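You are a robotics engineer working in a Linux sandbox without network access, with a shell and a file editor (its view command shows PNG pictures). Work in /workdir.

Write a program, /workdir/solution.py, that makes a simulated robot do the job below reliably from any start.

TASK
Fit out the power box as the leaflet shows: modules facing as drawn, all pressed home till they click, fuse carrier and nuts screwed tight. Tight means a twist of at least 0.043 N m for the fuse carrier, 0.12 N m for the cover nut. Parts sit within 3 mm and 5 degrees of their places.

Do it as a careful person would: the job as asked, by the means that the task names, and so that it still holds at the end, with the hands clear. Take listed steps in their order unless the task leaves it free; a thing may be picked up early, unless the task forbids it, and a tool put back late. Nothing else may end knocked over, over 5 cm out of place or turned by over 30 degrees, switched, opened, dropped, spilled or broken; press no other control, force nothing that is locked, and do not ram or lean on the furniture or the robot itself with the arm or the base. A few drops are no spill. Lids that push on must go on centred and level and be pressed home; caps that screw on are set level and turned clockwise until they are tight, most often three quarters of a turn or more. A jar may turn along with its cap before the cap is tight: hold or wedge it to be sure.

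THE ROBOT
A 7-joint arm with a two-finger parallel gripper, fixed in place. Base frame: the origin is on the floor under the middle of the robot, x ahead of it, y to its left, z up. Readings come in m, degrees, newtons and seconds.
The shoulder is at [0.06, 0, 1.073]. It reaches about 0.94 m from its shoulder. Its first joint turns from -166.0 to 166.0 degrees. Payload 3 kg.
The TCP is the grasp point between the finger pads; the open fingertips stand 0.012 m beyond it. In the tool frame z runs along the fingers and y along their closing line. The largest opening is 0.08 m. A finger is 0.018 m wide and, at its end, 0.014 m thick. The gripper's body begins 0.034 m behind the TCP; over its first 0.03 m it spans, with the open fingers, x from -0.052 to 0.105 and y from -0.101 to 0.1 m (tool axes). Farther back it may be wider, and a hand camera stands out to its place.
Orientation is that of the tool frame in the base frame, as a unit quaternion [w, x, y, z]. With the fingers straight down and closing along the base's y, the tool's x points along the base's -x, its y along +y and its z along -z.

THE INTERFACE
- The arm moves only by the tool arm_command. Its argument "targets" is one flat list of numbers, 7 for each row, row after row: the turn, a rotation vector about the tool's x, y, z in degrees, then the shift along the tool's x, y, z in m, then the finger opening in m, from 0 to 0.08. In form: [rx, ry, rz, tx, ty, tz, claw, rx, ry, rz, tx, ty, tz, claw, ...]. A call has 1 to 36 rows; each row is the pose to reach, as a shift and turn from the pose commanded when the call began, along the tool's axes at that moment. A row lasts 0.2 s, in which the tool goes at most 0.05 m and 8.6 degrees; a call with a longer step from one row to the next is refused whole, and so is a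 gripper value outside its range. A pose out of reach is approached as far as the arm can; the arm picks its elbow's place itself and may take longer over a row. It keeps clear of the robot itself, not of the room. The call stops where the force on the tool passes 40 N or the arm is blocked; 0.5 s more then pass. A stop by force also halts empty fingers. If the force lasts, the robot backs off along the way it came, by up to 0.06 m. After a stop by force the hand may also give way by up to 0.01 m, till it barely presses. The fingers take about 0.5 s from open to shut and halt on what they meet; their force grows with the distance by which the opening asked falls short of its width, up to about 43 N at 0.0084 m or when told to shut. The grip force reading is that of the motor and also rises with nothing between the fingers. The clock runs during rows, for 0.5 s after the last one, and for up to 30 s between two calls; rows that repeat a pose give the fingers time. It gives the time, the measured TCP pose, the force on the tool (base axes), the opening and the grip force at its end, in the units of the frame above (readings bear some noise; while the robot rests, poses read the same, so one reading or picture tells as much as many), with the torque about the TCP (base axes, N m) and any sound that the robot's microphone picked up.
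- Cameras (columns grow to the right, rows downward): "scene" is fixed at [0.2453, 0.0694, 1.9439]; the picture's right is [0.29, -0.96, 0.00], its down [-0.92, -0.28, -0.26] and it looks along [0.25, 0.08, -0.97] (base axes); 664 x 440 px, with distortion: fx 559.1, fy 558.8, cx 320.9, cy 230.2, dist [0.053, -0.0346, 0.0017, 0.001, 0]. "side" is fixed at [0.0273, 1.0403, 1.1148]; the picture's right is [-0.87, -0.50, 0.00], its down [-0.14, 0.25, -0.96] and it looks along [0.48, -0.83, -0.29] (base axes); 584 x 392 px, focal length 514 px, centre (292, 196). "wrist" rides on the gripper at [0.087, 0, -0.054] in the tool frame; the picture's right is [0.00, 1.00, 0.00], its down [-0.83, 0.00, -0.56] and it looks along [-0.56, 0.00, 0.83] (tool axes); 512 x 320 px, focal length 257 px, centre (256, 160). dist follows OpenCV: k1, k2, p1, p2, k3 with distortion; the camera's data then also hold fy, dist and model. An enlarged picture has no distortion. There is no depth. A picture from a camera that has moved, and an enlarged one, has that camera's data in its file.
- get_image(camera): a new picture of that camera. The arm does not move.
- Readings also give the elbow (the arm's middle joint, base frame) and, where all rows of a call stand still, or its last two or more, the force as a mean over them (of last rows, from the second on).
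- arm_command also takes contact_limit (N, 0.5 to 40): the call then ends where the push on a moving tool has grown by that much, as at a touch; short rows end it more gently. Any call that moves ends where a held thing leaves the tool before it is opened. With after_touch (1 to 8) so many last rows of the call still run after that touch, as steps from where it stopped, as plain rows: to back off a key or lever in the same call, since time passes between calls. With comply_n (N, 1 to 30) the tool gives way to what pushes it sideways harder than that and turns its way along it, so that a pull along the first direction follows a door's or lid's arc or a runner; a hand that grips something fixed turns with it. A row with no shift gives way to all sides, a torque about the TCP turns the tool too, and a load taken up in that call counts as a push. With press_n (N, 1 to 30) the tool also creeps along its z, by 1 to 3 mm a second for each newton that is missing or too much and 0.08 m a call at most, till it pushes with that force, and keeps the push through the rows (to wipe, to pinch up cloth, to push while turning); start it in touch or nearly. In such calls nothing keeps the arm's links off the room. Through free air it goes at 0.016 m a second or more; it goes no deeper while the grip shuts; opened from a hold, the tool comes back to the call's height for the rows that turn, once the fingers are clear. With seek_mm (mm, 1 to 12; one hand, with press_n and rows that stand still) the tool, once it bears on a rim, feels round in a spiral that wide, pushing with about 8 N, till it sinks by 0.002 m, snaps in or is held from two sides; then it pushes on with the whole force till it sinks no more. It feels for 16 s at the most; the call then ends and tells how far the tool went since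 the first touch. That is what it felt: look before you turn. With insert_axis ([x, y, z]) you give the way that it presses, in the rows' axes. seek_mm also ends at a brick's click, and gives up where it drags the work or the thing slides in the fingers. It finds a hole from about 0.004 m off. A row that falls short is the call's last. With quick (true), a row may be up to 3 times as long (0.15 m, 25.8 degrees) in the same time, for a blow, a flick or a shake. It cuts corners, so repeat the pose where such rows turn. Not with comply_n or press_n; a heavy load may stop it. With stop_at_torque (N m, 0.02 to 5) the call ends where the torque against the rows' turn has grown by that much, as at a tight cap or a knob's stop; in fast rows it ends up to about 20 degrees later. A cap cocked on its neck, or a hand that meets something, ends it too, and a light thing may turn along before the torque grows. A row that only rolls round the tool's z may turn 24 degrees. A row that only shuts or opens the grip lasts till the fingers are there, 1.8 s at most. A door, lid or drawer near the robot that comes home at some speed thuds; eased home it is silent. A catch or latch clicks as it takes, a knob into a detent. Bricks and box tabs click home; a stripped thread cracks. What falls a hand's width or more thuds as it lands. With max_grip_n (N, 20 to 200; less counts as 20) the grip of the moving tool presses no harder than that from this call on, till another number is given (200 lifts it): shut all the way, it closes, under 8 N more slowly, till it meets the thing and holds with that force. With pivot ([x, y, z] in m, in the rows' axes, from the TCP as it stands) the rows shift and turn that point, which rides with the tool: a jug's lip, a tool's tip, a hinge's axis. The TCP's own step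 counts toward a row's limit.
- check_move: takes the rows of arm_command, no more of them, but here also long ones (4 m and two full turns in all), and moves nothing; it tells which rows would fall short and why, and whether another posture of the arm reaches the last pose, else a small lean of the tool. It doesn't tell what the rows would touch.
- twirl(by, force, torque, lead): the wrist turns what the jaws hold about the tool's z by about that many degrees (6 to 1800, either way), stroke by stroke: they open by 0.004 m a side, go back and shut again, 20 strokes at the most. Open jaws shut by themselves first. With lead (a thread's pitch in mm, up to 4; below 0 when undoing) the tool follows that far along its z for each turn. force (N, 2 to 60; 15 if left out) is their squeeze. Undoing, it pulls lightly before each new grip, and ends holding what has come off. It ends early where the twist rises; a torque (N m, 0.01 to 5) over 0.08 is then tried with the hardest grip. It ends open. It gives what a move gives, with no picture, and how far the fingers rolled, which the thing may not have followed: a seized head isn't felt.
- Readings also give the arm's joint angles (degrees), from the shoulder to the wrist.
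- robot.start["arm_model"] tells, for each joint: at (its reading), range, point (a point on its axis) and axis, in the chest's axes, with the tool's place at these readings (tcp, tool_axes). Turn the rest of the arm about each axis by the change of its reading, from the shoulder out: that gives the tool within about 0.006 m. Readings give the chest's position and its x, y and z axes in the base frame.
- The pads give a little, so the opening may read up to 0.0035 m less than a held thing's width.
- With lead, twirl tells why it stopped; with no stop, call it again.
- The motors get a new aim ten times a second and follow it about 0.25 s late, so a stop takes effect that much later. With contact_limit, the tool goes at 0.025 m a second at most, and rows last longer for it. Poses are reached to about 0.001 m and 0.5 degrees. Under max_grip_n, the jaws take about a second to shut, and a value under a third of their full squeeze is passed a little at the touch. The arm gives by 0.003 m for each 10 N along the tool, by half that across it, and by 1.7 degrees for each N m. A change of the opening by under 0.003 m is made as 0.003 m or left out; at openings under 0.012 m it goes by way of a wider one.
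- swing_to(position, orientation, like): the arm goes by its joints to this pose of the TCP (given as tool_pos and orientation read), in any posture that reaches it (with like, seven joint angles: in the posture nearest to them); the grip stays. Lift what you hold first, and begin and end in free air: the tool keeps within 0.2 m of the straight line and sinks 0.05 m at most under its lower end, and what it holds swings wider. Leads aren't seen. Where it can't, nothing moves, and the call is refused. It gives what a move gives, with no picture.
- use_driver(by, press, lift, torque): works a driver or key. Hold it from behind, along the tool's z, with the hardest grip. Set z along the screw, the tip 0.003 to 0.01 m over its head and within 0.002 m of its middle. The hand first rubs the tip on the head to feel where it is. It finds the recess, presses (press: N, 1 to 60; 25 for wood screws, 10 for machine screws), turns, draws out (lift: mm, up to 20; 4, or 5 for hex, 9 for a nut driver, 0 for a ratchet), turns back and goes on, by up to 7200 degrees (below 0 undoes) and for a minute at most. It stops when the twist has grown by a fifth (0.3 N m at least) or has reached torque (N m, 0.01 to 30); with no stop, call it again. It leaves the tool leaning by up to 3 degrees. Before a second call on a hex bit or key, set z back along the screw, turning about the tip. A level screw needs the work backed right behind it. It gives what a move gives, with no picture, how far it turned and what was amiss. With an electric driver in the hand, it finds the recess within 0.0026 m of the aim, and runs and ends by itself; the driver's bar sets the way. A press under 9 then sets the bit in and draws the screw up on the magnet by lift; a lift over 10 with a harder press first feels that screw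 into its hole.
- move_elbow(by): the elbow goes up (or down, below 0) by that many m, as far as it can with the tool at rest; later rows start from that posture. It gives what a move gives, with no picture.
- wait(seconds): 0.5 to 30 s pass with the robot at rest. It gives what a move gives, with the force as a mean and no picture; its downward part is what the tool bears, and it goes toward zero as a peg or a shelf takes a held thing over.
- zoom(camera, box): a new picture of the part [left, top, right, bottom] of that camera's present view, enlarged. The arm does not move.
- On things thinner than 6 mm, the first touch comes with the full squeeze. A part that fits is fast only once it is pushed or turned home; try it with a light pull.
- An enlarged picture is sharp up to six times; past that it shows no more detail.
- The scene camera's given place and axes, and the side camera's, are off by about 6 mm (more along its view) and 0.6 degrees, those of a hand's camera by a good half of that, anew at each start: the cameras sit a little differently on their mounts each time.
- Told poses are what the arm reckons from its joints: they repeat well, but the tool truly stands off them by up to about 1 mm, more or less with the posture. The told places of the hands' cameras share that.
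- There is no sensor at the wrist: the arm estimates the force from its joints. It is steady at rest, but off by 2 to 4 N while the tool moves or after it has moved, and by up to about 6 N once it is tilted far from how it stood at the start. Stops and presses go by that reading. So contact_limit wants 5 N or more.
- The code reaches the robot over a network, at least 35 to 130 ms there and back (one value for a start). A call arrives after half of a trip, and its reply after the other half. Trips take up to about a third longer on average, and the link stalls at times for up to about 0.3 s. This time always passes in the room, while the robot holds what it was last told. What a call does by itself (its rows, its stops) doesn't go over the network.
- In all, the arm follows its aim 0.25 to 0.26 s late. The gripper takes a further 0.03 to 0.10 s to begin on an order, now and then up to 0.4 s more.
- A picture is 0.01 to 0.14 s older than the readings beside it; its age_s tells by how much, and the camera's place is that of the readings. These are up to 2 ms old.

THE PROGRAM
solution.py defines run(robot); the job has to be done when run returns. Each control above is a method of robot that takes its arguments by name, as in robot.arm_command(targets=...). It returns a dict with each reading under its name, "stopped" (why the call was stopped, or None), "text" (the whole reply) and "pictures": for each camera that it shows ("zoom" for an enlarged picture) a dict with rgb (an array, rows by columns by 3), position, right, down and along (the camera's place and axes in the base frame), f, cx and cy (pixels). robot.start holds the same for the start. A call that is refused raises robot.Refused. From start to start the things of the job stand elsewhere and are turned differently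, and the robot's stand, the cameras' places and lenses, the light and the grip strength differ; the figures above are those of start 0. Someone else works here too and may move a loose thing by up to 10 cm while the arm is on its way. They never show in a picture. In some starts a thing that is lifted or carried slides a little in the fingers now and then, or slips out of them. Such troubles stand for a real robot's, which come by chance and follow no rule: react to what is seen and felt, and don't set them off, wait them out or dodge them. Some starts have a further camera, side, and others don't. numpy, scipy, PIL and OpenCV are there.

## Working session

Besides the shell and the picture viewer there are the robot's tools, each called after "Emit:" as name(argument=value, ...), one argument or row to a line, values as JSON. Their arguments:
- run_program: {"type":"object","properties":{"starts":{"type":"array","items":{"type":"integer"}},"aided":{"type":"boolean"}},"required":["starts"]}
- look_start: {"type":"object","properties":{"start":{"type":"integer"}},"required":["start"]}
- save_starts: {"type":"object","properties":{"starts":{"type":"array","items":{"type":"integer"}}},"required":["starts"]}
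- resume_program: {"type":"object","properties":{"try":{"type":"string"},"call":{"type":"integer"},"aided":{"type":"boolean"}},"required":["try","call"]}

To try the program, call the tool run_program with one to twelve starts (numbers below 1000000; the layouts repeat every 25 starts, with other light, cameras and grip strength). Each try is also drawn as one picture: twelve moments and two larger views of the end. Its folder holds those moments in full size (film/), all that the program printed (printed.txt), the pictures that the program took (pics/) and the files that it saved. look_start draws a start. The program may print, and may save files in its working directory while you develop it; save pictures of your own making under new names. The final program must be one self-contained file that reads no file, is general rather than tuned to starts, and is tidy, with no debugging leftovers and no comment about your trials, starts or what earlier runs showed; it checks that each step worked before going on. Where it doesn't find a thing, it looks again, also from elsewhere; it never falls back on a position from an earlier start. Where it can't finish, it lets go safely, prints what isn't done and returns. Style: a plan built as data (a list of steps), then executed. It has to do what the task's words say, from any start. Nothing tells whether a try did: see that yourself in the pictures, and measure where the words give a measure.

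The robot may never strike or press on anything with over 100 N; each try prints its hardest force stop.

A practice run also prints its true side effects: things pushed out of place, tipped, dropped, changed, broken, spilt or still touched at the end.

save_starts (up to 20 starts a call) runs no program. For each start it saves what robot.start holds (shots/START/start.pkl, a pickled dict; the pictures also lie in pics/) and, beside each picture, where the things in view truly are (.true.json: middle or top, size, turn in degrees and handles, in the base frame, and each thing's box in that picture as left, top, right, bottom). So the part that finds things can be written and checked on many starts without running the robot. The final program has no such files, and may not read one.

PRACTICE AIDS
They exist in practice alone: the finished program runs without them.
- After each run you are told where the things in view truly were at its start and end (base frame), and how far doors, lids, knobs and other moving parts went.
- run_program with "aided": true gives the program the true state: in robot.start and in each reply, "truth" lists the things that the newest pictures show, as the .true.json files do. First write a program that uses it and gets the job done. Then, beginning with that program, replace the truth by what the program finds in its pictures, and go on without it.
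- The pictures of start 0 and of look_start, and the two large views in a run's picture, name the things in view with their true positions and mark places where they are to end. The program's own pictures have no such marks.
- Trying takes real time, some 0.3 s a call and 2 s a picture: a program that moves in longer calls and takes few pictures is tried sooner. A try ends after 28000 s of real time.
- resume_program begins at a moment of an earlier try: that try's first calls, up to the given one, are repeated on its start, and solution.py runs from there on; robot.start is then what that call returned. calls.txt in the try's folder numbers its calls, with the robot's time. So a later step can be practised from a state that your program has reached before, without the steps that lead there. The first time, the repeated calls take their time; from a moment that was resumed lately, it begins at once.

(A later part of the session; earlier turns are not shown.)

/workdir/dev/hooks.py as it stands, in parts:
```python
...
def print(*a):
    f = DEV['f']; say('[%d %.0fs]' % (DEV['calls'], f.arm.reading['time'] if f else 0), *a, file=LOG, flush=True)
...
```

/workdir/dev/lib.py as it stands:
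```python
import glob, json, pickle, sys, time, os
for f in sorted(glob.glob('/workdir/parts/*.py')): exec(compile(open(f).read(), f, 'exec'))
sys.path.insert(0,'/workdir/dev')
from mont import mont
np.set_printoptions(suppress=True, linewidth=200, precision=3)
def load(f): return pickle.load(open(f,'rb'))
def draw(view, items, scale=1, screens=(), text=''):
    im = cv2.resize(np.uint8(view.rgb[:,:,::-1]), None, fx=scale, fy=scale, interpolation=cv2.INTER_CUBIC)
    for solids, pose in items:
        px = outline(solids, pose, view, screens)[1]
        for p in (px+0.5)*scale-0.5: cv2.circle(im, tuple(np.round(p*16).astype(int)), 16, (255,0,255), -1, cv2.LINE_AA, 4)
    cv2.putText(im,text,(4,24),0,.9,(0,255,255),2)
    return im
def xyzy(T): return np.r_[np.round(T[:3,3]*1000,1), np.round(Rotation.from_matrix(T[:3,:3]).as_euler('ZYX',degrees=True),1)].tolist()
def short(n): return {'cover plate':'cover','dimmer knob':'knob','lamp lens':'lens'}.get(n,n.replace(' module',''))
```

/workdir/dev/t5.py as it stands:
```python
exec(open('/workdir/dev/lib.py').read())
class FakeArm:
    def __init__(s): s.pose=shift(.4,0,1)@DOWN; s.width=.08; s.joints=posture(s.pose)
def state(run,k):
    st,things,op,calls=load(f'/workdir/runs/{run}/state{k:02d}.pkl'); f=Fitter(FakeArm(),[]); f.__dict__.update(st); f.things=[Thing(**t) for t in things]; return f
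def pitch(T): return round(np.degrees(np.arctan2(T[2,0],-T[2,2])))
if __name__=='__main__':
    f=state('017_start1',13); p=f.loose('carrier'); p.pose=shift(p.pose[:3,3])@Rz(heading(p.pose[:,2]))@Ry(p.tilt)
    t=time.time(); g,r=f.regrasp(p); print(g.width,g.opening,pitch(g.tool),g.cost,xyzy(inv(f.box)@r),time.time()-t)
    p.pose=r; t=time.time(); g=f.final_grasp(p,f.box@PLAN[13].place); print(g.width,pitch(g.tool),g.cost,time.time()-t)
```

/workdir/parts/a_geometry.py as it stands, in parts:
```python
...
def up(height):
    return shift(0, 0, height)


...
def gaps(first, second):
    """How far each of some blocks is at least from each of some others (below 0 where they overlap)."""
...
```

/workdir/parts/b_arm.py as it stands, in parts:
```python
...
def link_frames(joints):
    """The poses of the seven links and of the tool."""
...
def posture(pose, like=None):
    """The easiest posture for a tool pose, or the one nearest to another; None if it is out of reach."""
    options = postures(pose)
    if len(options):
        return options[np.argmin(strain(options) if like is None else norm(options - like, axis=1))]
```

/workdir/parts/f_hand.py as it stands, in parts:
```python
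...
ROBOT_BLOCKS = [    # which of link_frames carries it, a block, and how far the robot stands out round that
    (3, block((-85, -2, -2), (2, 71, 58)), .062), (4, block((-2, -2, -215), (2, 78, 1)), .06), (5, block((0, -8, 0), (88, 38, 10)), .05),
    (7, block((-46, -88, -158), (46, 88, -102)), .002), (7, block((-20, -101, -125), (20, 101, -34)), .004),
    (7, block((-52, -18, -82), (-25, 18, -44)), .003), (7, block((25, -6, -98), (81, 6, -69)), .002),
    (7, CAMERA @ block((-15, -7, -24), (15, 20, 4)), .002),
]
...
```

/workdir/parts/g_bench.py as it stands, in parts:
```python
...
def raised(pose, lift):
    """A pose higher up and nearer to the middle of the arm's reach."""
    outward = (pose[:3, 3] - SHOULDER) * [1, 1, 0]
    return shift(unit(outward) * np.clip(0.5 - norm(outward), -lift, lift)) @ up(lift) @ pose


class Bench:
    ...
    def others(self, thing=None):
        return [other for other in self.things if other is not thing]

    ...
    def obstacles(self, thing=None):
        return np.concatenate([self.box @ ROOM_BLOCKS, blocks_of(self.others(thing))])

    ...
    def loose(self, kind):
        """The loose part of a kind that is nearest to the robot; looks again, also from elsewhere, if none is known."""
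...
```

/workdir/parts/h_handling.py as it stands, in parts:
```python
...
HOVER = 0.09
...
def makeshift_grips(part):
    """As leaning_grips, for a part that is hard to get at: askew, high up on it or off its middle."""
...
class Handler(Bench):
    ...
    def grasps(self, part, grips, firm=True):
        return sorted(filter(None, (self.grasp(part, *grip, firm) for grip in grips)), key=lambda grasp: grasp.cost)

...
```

```bash
cd /workdir; cat > dev/t8.py <<'E'
exec(open('/workdir/dev/t5.py').read().split("if __name__")[0])
f=state('024_start16',10); p=f.loose('charger')
G=f.grasps(p,makeshift_grips(p),firm=False)
names=['table','wall','R','L']+[t.kind for t in f.others(p) for b in t.blocks]
def who(q):
    frames = link_frames(q); blocks = np.array([frames[index] @ shape for index, shape, _ in ROBOT_BLOCKS])
    g=gaps(blocks, f.obstacles(p))-np.array([pad for _,_,pad in ROBOT_BLOCKS])[:,None]; i,j=np.unravel_index(g.argmin(),g.shape); return int(i),names[j],round(g.min()*1000,1)
for g in G[:4]:
    print(pitch(g.tool),who(posture(g.tool)),who(g.above))
    for lift in (.05,.12,.2,.32):
        q=posture(raised(up(HOVER)@g.tool,lift),g.above)
        print('  ',lift,q.round(),[who(x)[2] for x in np.linspace(g.above,q,9)], who(q))
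E
python dev/t8.py
```

```text
42 (4, 'leaflet', np.float64(10.2)) (4, 'leaflet', np.float64(2.2))
   0.05 [  39.   52.  -17.   79.  -37.   22. -108.] [np.float64(2.2), np.float64(0.1), np.float64(-2.4), np.float64(-2.0), np.float64(5.4), np.float64(13.1), np.float64(21.0), np.float64(29.2), np.float64(37.6)] (4, 'leaflet', np.float64(37.6))
   0.12 [  44.   33.  -21.  100.  -44.   20. -103.] [np.float64(2.2), np.float64(-1.5), np.float64(9.1), np.float64(26.4), np.float64(44.3), np.float64(56.8), np.float64(74.6), np.float64(93.8), np.float64(113.4)] (7, 'leaflet', np.float64(113.4))
   0.2 [  41.   13.  -14.  116.  -53.   26. -100.] [np.float64(2.2), np.float64(1.1), np.float64(27.3), np.float64(55.7), np.float64(78.2), np.float64(109.6), np.float64(142.2), np.float64(175.7), np.float64(209.9)] (7, 'leaflet', np.float64(209.9))
   0.32 [  34.  -16.   -4.  132.  -46.   37. -110.] [np.float64(2.2), np.float64(13.5), np.float64(55.8), np.float64(103.0), np.float64(156.9), np.float64(212.3), np.float64(252.5), np.float64(310.3), np.float64(359.6)] (5, 'lamp', np.float64(359.6))
52 (1, 'data', np.float64(3.1)) (4, 'leaflet', np.float64(1.8))
   0.05 [ 43.  53. -24.  78. -55.  18. -88.] [np.float64(1.8), np.float64(-0.2), np.float64(-2.6), np.float64(-0.1), np.float64(7.3), np.float64(15.0), np.float64(22.9), np.float64(30.9), np.float64(39.2)] (4, 'leaflet', np.float64(39.2))
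   0.12 [ 50.  35. -29.  99. -64.  17. -82.] [np.float64(1.8), np.float64(-0.9), np.float64(11.9), np.float64(29.5), np.float64(47.6), np.float64(66.2), np.float64(85.1), np.float64(104.3), np.float64(123.8)] (4, 'leaflet', np.float64(123.8))
   0.2 [ 39.  13. -12. 115. -75.  26. -80.] [np.float64(1.8), np.float64(0.7), np.float64(25.5), np.float64(52.8), np.float64(82.6), np.float64(114.5), np.float64(148.4), np.float64(183.9), np.float64(220.6)] (4, 'leaflet', np.float64(220.6))
   0.32 [ 38. -16.  -8. 133. -65.  35. -96.] [np.float64(1.8), np.float64(14.9), np.float64(56.8), np.float64(105.4), np.float64(159.5), np.float64(214.4), np.float64(268.3), np.float64(319.8), np.float64(353.2)] (5, 'dimmer', np.float64(353.2))
52 (5, 'table', np.float64(0.4)) (4, 'leaflet', np.float64(3.4))
   0.05 [ 44.  53. -24.  80. -57.  17. -85.] [np.float64(3.4), np.float64(1.1), np.float64(-0.8), np.float64(3.6), np.float64(11.0), np.float64(18.7), np.float64(26.5), np.float64(34.5), np.float64(42.7)] (4, 'leaflet', np.float64(42.7))
   0.12 [ 51.  35. -29. 100. -66.  17. -79.] [np.float64(3.4), np.float64(0.8), np.float64(15.7), np.float64(33.3), np.float64(51.4), np.float64(69.9), np.float64(88.7), np.float64(107.8), np.float64(127.1)] (4, 'leaflet', np.float64(127.1))
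   0.2 [ 52.  14. -26. 117. -74.  24. -79.] [np.float64(3.4), np.float64(9.0), np.float64(37.5), np.float64(67.2), np.float64(97.6), np.float64(128.6), np.float64(159.9), np.float64(191.5), np.float64(223.6)] (4, 'leaflet', np.float64(223.6))
   0.32 [ 36. -17.  -6. 135. -65.  35. -94.] [np.float64(3.4), np.float64(17.5), np.float64(58.4), np.float64(104.5), np.float64(158.1), np.float64(213.5), np.float64(268.2), np.float64(320.4), np.float64(344.6)] (5, 'dimmer', np.float64(344.6))
52 (5, 'table', np.float64(9.0)) (4, 'leaflet', np.float64(2.5))
   0.05 [ 45.  52. -25.  80. -55.  17. -86.] [np.float64(2.5), np.float64(0.9), np.float64(0.8), np.float64(8.1), np.float64(15.6), np.float64(23.2), np.float64(31.0), np.float64(38.9), np.float64(46.9)] (4, 'leaflet', np.float64(46.9))
   0.12 [ 51.  34. -29. 100. -65.  17. -80.] [np.float64(2.5), np.float64(3.2), np.float64(20.5), np.float64(38.2), np.float64(56.4), np.float64(74.8), np.float64(93.5), np.float64(112.3), np.float64(131.3)] (4, 'leaflet', np.float64(131.3))
   0.2 [ 51.  13. -25. 117. -73.  24. -80.] [np.float64(2.5), np.float64(13.4), np.float64(41.9), np.float64(71.6), np.float64(102.1), np.float64(133.0), np.float64(164.3), np.float64(195.9), np.float64(227.9)] (4, 'leaflet', np.float64(227.9))
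   0.32 [ 36. -17.  -6. 134. -64.  35. -96.] [np.float64(2.5), np.float64(22.8), np.float64(64.7), np.float64(111.9), np.float64(166.2), np.float64(221.3), np.float64(275.4), np.float64(326.7), np.float64(353.2)] (5, 'dimmer', np.float64(353.2))
```

```bash
cd /workdir; s(){ awk -v a=$2 -v b=$3 '{n=substr($1,2)+0} n>=a && n<=b' runs/024_start$1/log.txt | grep -v "odd swing" | cut -c1-210; echo; }; s 9 895 945; s 5 735 770; s 23 750 785
```

```text
[896 1468s]    box seen [-0.1, 0.3, 0.3, 0.2, 0.1, -0.1]
[896 1468s]   CONFIRM lens 933 gain 23 [-0.1 -0.2  0.3] [-0.1 -0.  -0. ]
[896 1468s] STEP 15 knob real 2133
[898 1471s]    saw knob 729 [254.4, -115.9, -17.1, 45.1, 0.0, -0.0] 
[900 1476s]    touch short by -0.6 [0.9 0.5 1. ]
[902 1479s]   picked knob width 22.8 of 23.4 pitch -0 cost 0.9
[904 1481s]    in hand [0.9, -0.8, 14.4, -45.3, -1.2, 180.0] moved [-0.4  0.1  0. ] [ 0. -1. -0.] gain 39
[906 1483s]    in hand [1.0, -1.2, 14.4, -45.3, -1.2, 179.9] moved [-0.4 -0.3  0. ] [ 0. -0.  0.] gain 36
[907 1483s]    box seen [-0.1, 0.3, -0.1, -0.1, -0.0, 0.0]
[909 1485s]    in hand [1.2, -1.2, 14.4, -45.3, -1.0, 179.8] moved [-0.1  0.2 -0. ] [0.2 0.2 0. ] gain 34
[910 1485s]    box seen [0.1, 0.1, 0.1, -0.1, -0.0, 0.0]
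[911 1488s]    touch short by 1.7 [-3.3  0.3  1.4]
[912 1490s]    press 15  [ 0.   0.2 -0.2] [-6.7 -2.  14.4]
[913 1492s]    press 22  [0. 0. 0.] [-9.  -4.4 20.6]
[914 1494s]    press 30  [ 0.1 -0.1 -1. ] [-11.7  -6.7  28.1]
[915 1496s]    press 30  [ 0.   0.  -0.3] [-12.   -6.8  28.6]
[918 1499s]      > arm_command  | snap
[921 1502s]      > arm_command  | pop
[925 1505s]    box seen [-0.4, 0.1, -0.5, -0.1, 0.0, 0.1]
[925 1505s]   CONFIRM knob 511 gain 9 [-0.5 -0.2  1.6] [ 0.1  0.2 -0. ]
[925 1505s] STEP 16 cover real 2190
[927 1508s]    saw cover 17034 [326.5, 29.3, -45.0, -174.1, 0.1, 0.1] 
[929 1516s]    touch short by -0.0 [ 0.  -0.1  0.4]
[931 1518s] cover, try 1: the hand was stopped: stopped in row 4: the held thing left the tool; the commanded pose is now the measured one
[931 1518s]   WITHDRAW cover 0.0 [341.2, 30.7, 41.4, 6.0, -0.2, 179.7]
[935 1524s]    saw cover 37216 [326.8, 28.1, -45.0, -174.0, 0.1, 0.0] 
[935 1524s]    saw rack 38964 [344.3, -116.6, -17.0, -179.2, 0.1, 0.0] 
[936 1524s]    saw nut 1024 [434.8, -116.4, -16.9, 45.1, -0.0, -0.1] 
[937 1524s]    saw nut 981 [389.3, -116.3, -16.9, 45.0, -0.0, -0.1] 
[938 1524s]    saw nut -707 [299.8, -132.0, -17.0, 45.1, -0.0, -0.1] REJECTED
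[939 1524s]    saw nut -712 [257.2, -132.2, -17.1, 45.1, -0.0, -0.1] REJECTED
[942 1532s]    saw nut -835 [278.9, -49.5, -44.6, 45.1, -0.0, -0.1] REJECTED
[943 1532s]    saw nut -853 [321.1, -45.3, -44.5, 45.1, -0.0, -0.1] REJECTED
[945 1534s] SURVEY () missing []
[945 1534s] STEP 16 cover real 2226

[735 1429s]    twirl (45, 0.18, 0.2) sank -0.2 10.0 True
[737 1430s]    box seen [-0.8, -0.0, 1.2, -0.1, -0.1, -0.1]
[737 1430s]   CONFIRM nut 1632 gain 37 [-0.4 -0.5 -0.1] [-0.3  0.5  0. ]
[737 1430s] STEP 18 nut real 2106
[739 1434s]    saw nut 1188 [387.1, -153.7, -17.1, 136.1, -0.2, 0.2] 
[741 1438s]    touch short by -0.1 [-0.2  1.2  0.8]
[743 1441s]   picked nut width 15.6 of 17.5 pitch -0 cost 0.6
[745 1445s]    in hand [-0.3, 0.9, 17.8, 74.9, 0.4, 180.0] moved [-0.7  0.5 -0. ] [ 0.1  0.3 -0. ] gain 33
[747 1446s]    in hand [-0.1, 1.0, 17.8, 74.9, -0.8, 179.9] moved [-0.  -0.2  0. ] [ 0.1 -1.2 -0. ] gain 39
[748 1446s]    box seen [-1.2, 0.6, -0.7, -0.1, -0.0, -0.0]
[750 1448s]    in hand [0.1, 1.2, 17.8, 74.9, 0.1, 179.9] moved [-0.3 -0.1 -0. ] [ 0.   0.9 -0. ] gain 37
[751 1448s]    box seen [-1.4, 0.6, -0.6, -0.1, -0.0, -0.0]
[752 1450s]    touch short by 6.4 [-2.4 -2.6  1.8]
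[753 1452s]    press 5  [ 0.   0.  -0.1] [-3.6 -1.2  6. ]
[754 1470s]    twirl (360, 0.12, 0.8) sank 0.4 360.0 False
[756 1535s] nut, try 1: the turning was stopped: it has come off its thread and is still held
[756 1535s]   WITHDRAW None 0.0158 [108.7, -0.3, 24.3, -50.6, 0.0, -179.1]
[757 1537s] STEP 18 nut real 2258
[760 1544s]    touch short by 0.2 [ 0.5 -0.7 -0.1]
[762 1547s]    press 5  [ 0.1 -0.1  0. ] [-0.9  1.5  4. ]
[763 1574s]    twirl (360, 0.12, 0.8) sank 0.4 360.0 False
[765 1621s]    twirl (1080, 0.12, 0.2) sank 1.5 639.0 True
[766 1633s]    twirl (45, 0.18, 0.2) sank 0.0 1.0 True
[768 1634s]    box seen [0.6, -0.3, -1.3, 0.3, 0.2, -0.1]
[768 1634s]   CONFIRM nut 1736 gain 39 [-0.3 -0.9  2.7] [-0.4  0.2 -0. ]
[768 1634s]   WITHDRAW None 0.0259 [108.1, 0.2, 113.8, 169.7, -0.1, -179.9]
[770 1638s] The power box is fitted out.
[770 1638s] END real 2414

[751 1275s]    saw nut 1076 [267.0, -118.9, -16.9, 90.7, -0.1, -0.2] 
[753 1280s]    touch short by -0.1 [-0.8  2.  -0.5]
[755 1283s]   picked nut width 16.6 of 17.5 pitch -0 cost 0.7
[757 1287s]    in hand [-0.3, -0.1, 17.9, -89.8, 0.8, -179.8] moved [ 0.1 -0.2  0. ] [-0.1  0.3 -0. ] gain 42
[759 1289s]    in hand [-0.2, 0.2, 17.9, -89.8, 1.1, -179.8] moved [0.2 0.  0. ] [-0.   0.3  0. ] gain 41
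[760 1289s]    box seen [1.0, -0.2, -0.4, 0.0, 0.0, -0.2]
[762 1291s]    in hand [-0.2, 0.1, 17.9, -89.8, 1.2, -179.8] moved [-0.  0.  0.] [ 0.   0.1 -0. ] gain 40
[763 1291s]    box seen [0.9, -0.1, -0.3, 0.1, -0.0, -0.1]
[764 1294s]    touch short by 5.8 [ 0.7 -0.3  2.6]
[765 1296s]    press 5  [-0.1  0.   0. ] [ 1.9 -2.6  4.5]
[766 1322s]    twirl (360, 0.12, 0.8) sank 0.2 360.0 False
[768 1384s]    twirl (1080, 0.12, 0.2) sank 0.5 1000.0 False
[770 1451s]    twirl (1080, 0.12, 0.2) sank -0.9 782.0 True
[771 1462s]    twirl (45, 0.18, 0.2) sank -0.1 0.0 True
[773 1463s]    box seen [0.9, -0.1, -1.1, -0.1, -0.1, 0.0]
[773 1463s] nut, try 1: the nut doesn't sit in its place
[773 1463s]   WITHDRAW None 0.0272 [-107.0, -1.3, 116.8, -35.5, 0.3, -179.4]
[774 1465s] STEP 17 nut real 2089
[777 1472s]    touch short by 0.6 [0.  0.6 1.5]
[779 1475s]    press 5  [0. 0. 0.] [-6.2 -1.1  4.6]
[780 1486s]    twirl (360, 0.12, 0.8) sank -0.1 17.0 True
[781 1498s]    twirl (45, 0.18, 0.2) sank 0.0 1.0 True
[783 1499s]    box seen [0.2, -0.6, -0.6, -0.2, -0.1, -0.0]
[783 1499s]   CONFIRM nut 1578 gain 27 [ 0.3 -0.3  0.6] [0.  0.2 0. ]
[783 1499s] STEP 18 nut real 2134
[785 1504s]    saw nut 1118 [312.1, -117.4, -16.7, 90.6, -0.0, -0.3] 
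```

```bash
cd /workdir; grep -h "|" runs/02[0-4]_*/log.txt | sed 's/.*| *//' | sort | uniq -c; grep -l "pop" runs/02*/log.txt; s(){ awk -v a=$2 -v b=$3 '{n=substr($1,2)+0} n>=a && n<=b' runs/024_start$1/log.txt | grep -E "picked|set down|try|saw data|STEP|thud|WITHDRAW|in hand" | cut -c1-170; echo; }; s 9 560 830; s 14 495 760
```

```text
      2 pop
    199 snap
      1 stopped: the twist at the wrist rose to the torque asked for [-26.3  15.6  -9.2 145.9   3.6  18.  -36.4]
      1 stopped: the twist at the wrist rose to the torque asked for [-26.4  15.7  -9.  145.7   4.4  18.5 -35.5]
      1 stopped: the twist at the wrist rose to the torque asked for [-49.9  18.1 -11.8 141.9  12.   20.  -58. ]
      1 stopped: the twist at the wrist rose to the torque asked for [-50.3  18.  -11.4 142.   11.6  19.7 -60. ]
      1 strokes: 7 [-14.3  16.2 -19.5 145.5  13.1  19.1  -0.8]
      1 strokes: 7 [-16.7  16.3 -17.5 145.4  10.6  19.3   1.5]
      1 strokes: 7 [-43.7  18.5 -17.2 141.9  16.7  19.9 -30.1]
      1 strokes: 7 [-47.3  17.7 -14.1 142.3  13.2  19.6 -28. ]
      3 thud
runs/024_start3/log.txt
runs/024_start9/log.txt
[562 879s]   picked data width 45.0 of 45.0 pitch -25 cost 0.6
[569 892s]   set down [-250.0, -100.0, -25.0, -149.6, 0.0, 0.1] pitch 56
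[570 892s]    saw data 4761 [-250.5, -99.2, -25.0, -150.2, 0.0, 0.1] 
[572 894s]    saw data 6712 [-250.7, -99.4, -25.0, -150.0, -0.1, 0.1] 
[576 901s]   picked data width 44.0 of 45.0 pitch -0 cost 0.2
[577 903s] data, try 1: the hand was stopped: the held thing left the tool; the commanded pose is now the measured one
[577 903s]   WITHDRAW data 0.0 [-207.6, -80.6, 80.9, 2.6, -0.5, 179.8]
[589 917s]    saw data 4338 [-277.9, -90.1, -33.3, -173.1, -0.3, 179.9] 
[592 923s] STEP 12 data real 1462
[594 927s]    saw data 3056 [-277.0, -90.5, -33.4, -172.8, 0.1, -179.9] 
[598 935s]   picked data width 20.8 of 22.0 pitch -0 cost 0.3
[603 943s]   set down [-250.0, -100.0, -33.0, -179.6, 0.2, -179.9] pitch 0
[604 943s]    saw data 2947 [-250.9, -99.8, -33.0, -179.9, 0.1, 180.0] 
[608 951s]   picked data width 20.8 of 22.0 pitch -0 cost 0.4
[613 959s]   set down [-250.0, -100.0, -33.0, -179.6, 0.1, 180.0] pitch 0
[614 959s]    saw data 3031 [-251.1, -99.6, -33.0, -179.4, 0.0, 180.0] 
[618 967s]   picked data width 20.8 of 22.0 pitch -0 cost 0.4
[623 975s]   set down [-250.0, -100.0, -33.0, -179.6, 0.0, 180.0] pitch -0
[624 975s]    saw data 3078 [-250.3, -99.6, -33.0, 0.1, -0.1, 179.9] 
[628 983s]   picked data width 20.8 of 22.0 pitch -0 cost 0.4
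[633 991s]   set down [-250.0, -100.0, -33.0, 0.4, -0.1, 179.9] pitch -0
[634 991s]    saw data 3084 [-251.7, -99.4, -33.0, 0.8, -0.0, 180.0] 
[638 998s]   picked data width 20.8 of 22.0 pitch -0 cost 0.4
[643 1007s]   set down [-250.0, -100.0, -33.0, 0.4, -0.0, 180.0] pitch 0
[644 1007s]    saw data 3005 [-251.2, -99.0, -33.0, -179.3, 0.1, -180.0] 
[648 1014s]   picked data width 20.8 of 22.0 pitch -0 cost 0.4
[654 1024s]   set down [-250.0, -100.0, -33.0, -179.6, 0.1, -180.0] pitch 0
[655 1024s]    saw data 3064 [-251.0, -99.3, -33.0, -179.4, 0.1, -180.0] 
[659 1031s]   picked data width 20.8 of 22.0 pitch -0 cost 0.4
[664 1040s]   set down [-250.0, -100.0, -33.0, -179.6, 0.1, -180.0] pitch 0
[665 1040s]    saw data 3015 [-251.2, -99.8, -33.0, -179.7, 0.1, 180.0] 
[669 1047s]   picked data width 20.8 of 22.0 pitch -0 cost 0.4
[674 1055s]   set down [-250.0, -100.0, -33.0, -179.6, 0.1, 180.0] pitch 0
[675 1055s]    saw data 3058 [-250.5, -99.6, -33.0, -179.3, 0.1, -180.0] 
[679 1063s]   picked data width 20.8 of 22.0 pitch -0 cost 0.4
[684 1071s]   set down [-250.0, -100.0, -33.0, -179.6, 0.1, -180.0] pitch 0
[685 1071s]    saw data 3046 [-250.7, -99.0, -33.0, 0.4, -0.1, 179.9] 
[689 1079s]   picked data width 20.8 of 22.0 pitch -0 cost 0.4
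[694 1087s]   set down [-250.0, -100.0, -33.0, 0.4, -0.1, 179.9] pitch 0
[695 1087s]    saw data 2941 [-251.5, -100.7, -33.0, -179.7, 0.0, -179.9] 
[699 1095s]   picked data width 20.8 of 22.0 pitch -0 cost 0.4
[704 1104s]   set down [-250.0, -100.0, -33.0, -179.6, 0.0, -179.9] pitch -0
[705 1104s]    saw data 3071 [-250.7, -99.7, -33.0, -179.6, 0.1, -179.9] 
[705 1104s] data, try 2: the data could not be brought into the hand
[705 1104s]   WITHDRAW None 0.0348 [-249.4, -100.5, 58.4, -89.3, 0.2, -179.7]
[718 1120s]    saw data 4405 [-251.7, -99.2, -33.3, -179.7, -0.3, 179.9] 
[720 1125s] STEP 12 data real 1705
[722 1129s]    saw data 2997 [-250.8, -99.3, -33.4, -179.5, 0.0, -179.9] 
[726 1137s]      > arm_command  | thud
[726 1137s] data, try 3: the hand was stopped: stopped in row 5: the held thing left the tool; the commanded pose is now the measured one
[726 1137s]   WITHDRAW data 0.0 [-251.4, -99.3, 59.2, -89.7, 0.1, -179.7]
[739 1154s]    saw data 4242 [-247.1, -98.1, -33.3, -174.7, -0.4, 179.9] 
[741 1158s] STEP 12 data real 1747
[743 1162s]    saw data 2749 [-246.4, -98.6, -33.4, -174.8, -0.0, 179.9] 
[747 1169s]   picked data width 20.6 of 22.0 pitch 15 cost 0.4
[752 1177s]   set down [-250.0, -100.0, -32.9, -179.6, 0.0, 179.9] pitch 15
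[753 1177s]    saw data 2727 [-250.4, -100.0, -33.0, -180.0, 0.1, 180.0] 
[757 1185s]   picked data width 20.6 of 22.0 pitch 15 cost 0.4
[762 1193s]   set down [-250.0, -100.0, -33.0, -179.6, 0.1, 180.0] pitch 14
[763 1193s]    saw data 2774 [-250.7, -99.8, -33.0, -179.4, 0.1, -180.0] 
[767 1201s]   picked data width 20.6 of 22.0 pitch 15 cost 0.4
[769 1203s] data, try 4: the hand was stopped: stopped in row 4: the held thing left the tool; the commanded pose is now the measured one
[769 1203s]   WITHDRAW data 0.0 [-250.2, -98.6, 4.5, -89.9, -15.1, -179.7]
[781 1219s]    saw data 4397 [-252.0, -105.3, -33.3, -178.5, -0.4, 179.9] 
[784 1225s] STEP 12 data real 1834
[786 1229s]    saw data 2848 [-250.9, -106.1, -33.4, -178.4, 0.1, -180.0] 
[790 1237s] data, try 5: the hand was stopped: stopped in row 5: the held thing left the tool; the commanded pose is now the measured one
[790 1237s]   WITHDRAW data 0.0 [-250.4, -104.3, 61.6, -88.5, -14.9, -179.9]
[802 1253s]    saw data 4843 [-250.7, -78.4, -23.5, -0.4, 0.2, -75.9] 
[805 1258s] STEP 12 data real 1879
[807 1261s]    saw data 3404 [-250.7, -79.4, -23.5, -1.5, -0.1, -76.0] 
[811 1268s]   picked data width 21.8 of 22.0 pitch 45 cost 0.7
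[818 1281s]   set down [-250.0, -100.0, -25.0, 60.4, -0.0, -0.1] pitch -32
[819 1281s]    saw data 5683 [-251.9, -100.5, -25.0, 60.0, 0.0, -0.0] 
[822 1285s]    saw data 7320 [-251.4, -100.4, -25.0, 59.7, 0.1, -0.1] 
[826 1292s]   picked data width 44.0 of 45.0 pitch -0 cost 0.2
[828 1295s]    in hand [1.3, 0.2, 14.5, -0.1, -0.2, 179.9] moved [-1.2  0.2  0.6] [0.1 0.2 0.1] gain 117
[830 1297s]    in hand [1.0, -0.0, 14.5, -0.1, 0.1, 179.8] moved [ 0.3 -0.3  0. ] [ 0.1  0.3 -0. ] gain 125

[501 819s] STEP 11 data real 1275
[503 830s]    saw data 4925 [-177.4, 95.3, -34.0, 161.0, 80.8, 0.7] 
[507 845s]   picked data width 45.4 of 46.5 pitch -0 cost 1.6
[508 846s]      > swing_to  | thud
[508 846s] data, try 1: the hand was stopped: the held thing left the tool; the commanded pose is now the measured one
[508 846s]   WITHDRAW data 0.0 [-206.1, 56.6, 62.4, -25.7, 0.4, 179.3]
[520 863s]    saw data 6486 [-155.1, 51.6, -34.0, -48.6, 80.9, -0.9] 
[521 863s]    saw data 6239 [-279.2, 142.7, -33.9, -168.2, 80.9, 0.8] 
[524 869s] STEP 11 data real 1354
[526 882s]    saw data 5968 [-156.7, 51.3, -34.0, -48.4, 81.0, -0.4] 
[530 899s]   picked data width 45.8 of 47.6 pitch 30 cost 1.4
[535 909s]   set down [-248.1, -153.5, -34.1, -61.8, 81.0, -0.4] pitch 29
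[536 909s]    saw data 6345 [-248.3, -153.1, -34.1, -62.0, 80.9, -0.6] 
[539 914s]    saw data 7399 [-249.3, -152.9, -34.2, -62.2, 80.7, -0.7] 
[543 922s]   picked data width 45.0 of 45.0 pitch -25 cost 0.7
[549 933s]   set down [-250.0, -150.0, -25.0, 46.6, 0.1, 0.0] pitch 56
[550 933s]    saw data 4849 [-250.7, -149.9, -25.0, 46.3, 0.1, 0.0] 
[552 936s]    saw data 7501 [-250.4, -150.6, -25.0, 46.1, 0.0, -0.1] 
[556 943s]   picked data width 44.0 of 45.0 pitch -0 cost 0.2
[558 945s]    in hand [0.6, 0.4, 13.5, 0.2, -0.1, 179.9] moved [-0.7  0.4 -0.1] [ 0.1 -0.1 -0.1] gain 128
[560 948s]    in hand [0.4, 0.2, 13.7, 0.3, 0.7, 180.0] moved [ 0.2 -0.2  0.2] [-0.   0.7  0.1] gain 122
[563 950s]    in hand [0.2, 0.1, 13.1, 0.2, 0.4, 179.9] moved [ 0.2 -0.1 -0.6] [ 0.1 -0.3 -0.1] gain 121
[566 951s]    in hand [0.6, 0.2, 13.2, 0.3, -0.1, 179.9] moved [-0.4  0.1  0.1] [-0.  -0.4  0.1] gain 109
[575 964s] STEP 12 data real 1479
[578 971s]    saw data 4241 [-282.1, 141.1, -33.9, -168.4, 80.8, 0.7] 
[582 982s]   picked data width 45.0 of 45.0 pitch -15 cost 0.7
[584 986s]      > arm_command  | thud
[584 986s] data, try 1: the hand was stopped: stopped in row 3: the held thing left the tool; the commanded pose is now the measured one
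[584 986s]   WITHDRAW data 0.0 [-272.1, -133.6, -2.3, 107.0, 14.7, 179.9]
[597 1005s]    saw data 4009 [-267.0, -190.6, -32.3, 99.2, -0.1, -179.7] 
[600 1010s] STEP 12 data real 1540
[602 1015s]    saw data 3779 [-267.0, -191.8, -32.4, -80.6, 0.2, 179.7] 
[606 1024s]   picked data width 44.0 of 45.0 pitch -0 cost 0.2
[611 1032s]   set down [-250.0, -175.0, -32.9, -71.4, 0.2, 179.7] pitch -0
[612 1032s]    saw data 4155 [-250.9, -174.5, -33.0, 107.8, 0.1, -179.7] 
[616 1040s]   picked data width 44.0 of 45.0 pitch -0 cost 0.3
[621 1049s]   set down [-250.0, -150.0, -32.9, 106.6, 0.2, -179.7] pitch -0
[622 1049s]    saw data 4053 [-249.8, -149.6, -33.0, 106.2, 0.2, -179.8] 
[626 1057s]   picked data width 44.0 of 45.0 pitch -0 cost 0.3
[631 1065s]   set down [-250.0, -150.0, -33.0, 106.6, 0.2, -179.8] pitch -0
[632 1065s]    saw data 4111 [-250.1, -150.1, -33.0, 106.5, 0.2, -179.8] 
[636 1074s]   picked data width 44.2 of 45.0 pitch -0 cost 0.3
[641 1082s]   set down [-250.0, -150.0, -32.9, 106.6, 0.2, -179.8] pitch -0
[642 1082s]    saw data 4171 [-250.3, -150.0, -33.0, 106.3, 0.1, -179.8] 
[646 1090s]   picked data width 44.0 of 45.0 pitch -0 cost 0.3
[648 1093s] data, try 2: the hand was stopped: stopped in row 4: the held thing left the tool; the commanded pose is now the measured one
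[648 1093s]   WITHDRAW data 0.0346 [-250.7, -150.0, -7.5, -73.2, -0.2, 179.9]
[650 1096s]    in hand [-2.0, -0.1, -13.3, 179.8, 12.3, 0.4] moved [-1.8 -0.  11.3] [ -0.3 -12.4   0.3] gain -8
[655 1104s]   set down [-250.2, -149.2, -30.8, 106.3, -12.3, -179.5] pitch -0
[667 1120s]    saw data 3636 [-249.4, -150.0, -32.4, 106.1, -0.3, -179.7] 
[670 1124s] STEP 12 data real 1675
[672 1130s]    saw data 3988 [-250.3, -151.1, -32.6, -73.6, 0.1, 179.9] 
[676 1138s]   picked data width 44.0 of 45.0 pitch -0 cost 0.3
[681 1146s]   set down [-250.0, -150.0, -33.0, -73.4, 0.1, 179.9] pitch -0
[682 1146s]    saw data 4187 [-250.4, -149.8, -33.0, 106.8, 0.0, -179.8] 
[686 1154s]   picked data width 44.0 of 45.0 pitch -0 cost 0.3
[691 1162s]   set down [-250.0, -150.0, -33.0, 106.6, 0.1, -179.8] pitch -0
[692 1162s]    saw data 4079 [-249.8, -150.8, -33.0, 106.1, 0.2, -179.8] 
[696 1171s]   picked data width 44.0 of 45.0 pitch -0 cost 0.3
[701 1177s]   set down [-250.0, -150.0, -32.9, 106.6, 0.2, -179.8] pitch 0
[702 1177s]    saw data 3568 [-247.7, -159.9, -33.0, 94.4, -0.0, -179.9] 
[704 1180s]    saw data 3817 [-247.9, -159.6, -33.0, 94.5, -0.0, -179.8] 
[708 1188s] data, try 3: the hand was stopped: stopped in row 5: the held thing left the tool; the commanded pose is now the measured one
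[708 1188s]   WITHDRAW data 0.0 [-247.5, -160.6, 58.6, -85.5, -0.1, 179.6]
[721 1207s]    saw data 6926 [-246.0, -193.5, -33.5, 88.3, 81.1, 0.6] 
[724 1211s] STEP 12 data real 1783
[726 1214s]    saw data 5796 [-245.7, -195.3, -33.5, 88.7, 81.1, 0.5] 
[730 1223s]   picked data width 44.2 of 45.0 pitch 45 cost 1.0
[734 1230s] data, try 4: swing_to was refused: it found no way there; nothing moved
[734 1230s]   WITHDRAW data 0.0442 [-197.1, -194.2, 124.6, -99.6, 26.1, -168.3]
[736 1231s]    in hand [-7.6, 0.2, 9.5, -179.6, 38.7, -179.3] moved [-2.1 -0.2  1.1] [-0.3  2.8  0.2] gain 125
[741 1240s]   set down [-325.0, -175.0, -25.0, 83.4, 0.1, 0.1] pitch -39
[753 1258s]    saw data 4837 [-325.4, -173.8, -24.2, 82.8, 0.2, 0.1] 
[756 1261s] STEP 12 data real 1849
[758 1265s]    saw data 7231 [-325.8, -176.3, -24.3, 82.6, 0.1, 0.1] 
```

```bash
cd /workdir; grep -B9 -A4 "pop" runs/024_start3/log.txt | cut -c1-150; grep -h "twirl" runs/024_start{0,10,14,17,3,9}/log.txt | awk '{printf "%s %s %s %s | ", $4,$8,$9,$10; if ($4=="(45,") print ""}'; cat dev/t7.py
```

```text
[682 1166s]    box seen [-0.7, 0.6, -0.3, -0.2, -0.1, 0.0]
[684 1167s]    in hand [0.2, -1.4, 14.7, -89.8, -1.1, 179.5] moved [-0.2 -0.1 -0. ] [ 0.1  0.2 -0. ] gain 44
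[685 1167s]    box seen [-0.7, 0.5, -0.5, -0.2, -0.1, 0.1]
[686 1170s]    touch short by 2.3 [-0.5  3.4  3.6]
[687 1172s]    press 15  [ 0.3  0.1 -0.1] [-4.1  3.8 12.7]
[688 1174s]    press 22  [ 0.1  0.  -0.1] [-7.9  3.7 21.4]
[689 1176s]    press 30  [-0.1 -0.1 -0.7] [-7.8  3.6 26.8]
[690 1178s]    press 30  [ 0.2 -0.2 -1.5] [-7.5  3.3 26.8]
[691 1179s]      > arm_command  | snap
[693 1181s]      > arm_command  | pop
[695 1183s]      > arm_command  | snap
[697 1185s]    box seen [-0.9, 0.8, -1.0, -0.1, 0.0, 0.0]
[697 1185s]   CONFIRM knob 576 gain 17 [-0.5 -0.5  0.9] [ 0.2 -0.1 -0. ]
[697 1185s] STEP 16 cover real 1785
(360, 1.6 360.0 False | (1080, 1.2 332.0 True | (45, 0.0 2.0 True | 
(360, 0.6 360.0 False | (1080, 1.3 796.0 False | (1080, 1.1 990.0 False | (1080, -0.2 12.0 True | (45, 0.1 2.0 True | 
(360, 0.8 360.0 False | (1080, 2.2 1040.0 False | (1080, 0.9 760.0 True | (45, 0.0 2.0 True | 
(360, 1.2 360.0 False | (1080, 1.9 342.0 True | (45, 0.0 2.0 True | 
(360, 0.9 360.0 False | (1080, 0.7 1020.0 False | (1080, 1.4 775.0 True | (45, 0.0 10.0 True | 
(360, 1.0 360.0 False | (1080, 1.8 960.0 False | (1080, 2.2 840.0 True | (45, 0.0 1.0 True | 
(360, 1.8 360.0 False | (1080, 1.8 312.0 True | (45, 0.1 2.0 True | 
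(360, 1.4 360.0 False | (1080, 2.0 1010.0 False | (1080, 1.3 812.0 True | (45, 0.0 1.0 True | 
(360, 2.0 360.0 False | (1080, 2.8 1037.0 False | (1080, 2.0 692.0 True | (45, 0.1 10.0 True | 
(360, 1.4 360.0 False | (1080, 1.0 337.0 True | (45, 0.1 2.0 True | 
(360, 0.7 360.0 False | (1080, 0.8 1030.0 False | (1080, 0.8 761.0 True | (45, -0.2 1.0 True | 
(360, 0.1 360.0 False | (1080, 1.6 1050.0 False | (1080, 0.5 725.0 True | (45, -0.3 1.0 True | 
(360, 0.9 360.0 False | (1080, 1.7 322.0 True | (45, 0.0 2.0 True | 
(360, 0.9 360.0 False | (1080, 0.8 1080.0 False | (1080, 0.2 713.0 True | (45, 0.0 1.0 True | 
(360, 0.5 360.0 False | (1080, -0.1 960.0 False | (1080, 1.2 827.0 True | (45, -0.1 2.0 True | 
(360, 2.0 360.0 False | (1080, 1.2 337.0 True | (45, 0.1 2.0 True | 
(360, 0.5 360.0 False | (1080, 1.0 840.0 False | (1080, 0.7 857.0 False | (1080, -0.5 64.0 True | (45, -0.2 8.0 True | 
(360, 0.7 360.0 False | (1080, 1.0 950.0 False | (1080, -0.2 840.0 True | (45, 0.1 2.0 True | 
exec(open('/workdir/dev/t5.py').read().split("if __name__")[0])
from multiprocessing import Pool
def one(a):
    s,seed=a; rng=np.random.default_rng(seed); f=state(f'023_start{s}',0)
    for t in f.things:
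        if t.kind in NARROW+SQUARE: pass
    while True:
        kind=rng.choice(['charger','switch','lamp','socket','dimmer'])
        pose=f.box@shift(rng.uniform(-.55,.3),rng.uniform(-.21,.28),-.045)@Rz(rng.uniform(0,360))@resting(kind,Ry(81) if kind in NARROW else np.eye(4))
        p=Thing(kind,pose); r=norm((p.middle-SHOULDER)[:2]); g=gaps(p.blocks,blocks_of(f.things)).min()
        lf=apply(inv(f.things[2].pose),p.middle)
        if r<.89 and g>.012 and (r>.83 or g<.03) and (lf[1]>-.08 or g<.02): break
    f.things.append(p)
    def any_(grips,firm): return any(f.grasp(p,*g,firm) for g in grips)
    res='final' if f.final_grasp(p,f.box@BACK_ROW[0]) else 'firm' if any_(leaning_grips(p),True) else 'makeshift' if any_(makeshift_grips(p),False) else None
    if res is None:
        f.things=[t for t in f.things if t.mounted or t is p]
        res='blocked' if any_(leaning_grips(p),True) or any_(makeshift_grips(p),False) else 'NONE'
    return res,s,kind,round(r,3),round(g*1000),np.round(apply(inv(f.box),p.middle)[:2]*1000),np.round(lf[:2]*1000)
if __name__=='__main__':
    with Pool(2) as P: R=P.map(one,[(s,1000*s+i) for s in (0,2,3,5,9,10,16,22) for i in range(100)])
    from collections import Counter; print(Counter(r[0] for r in R))
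    for r in R:
        if r[0] in('NONE','blocked'): print(*r)
```

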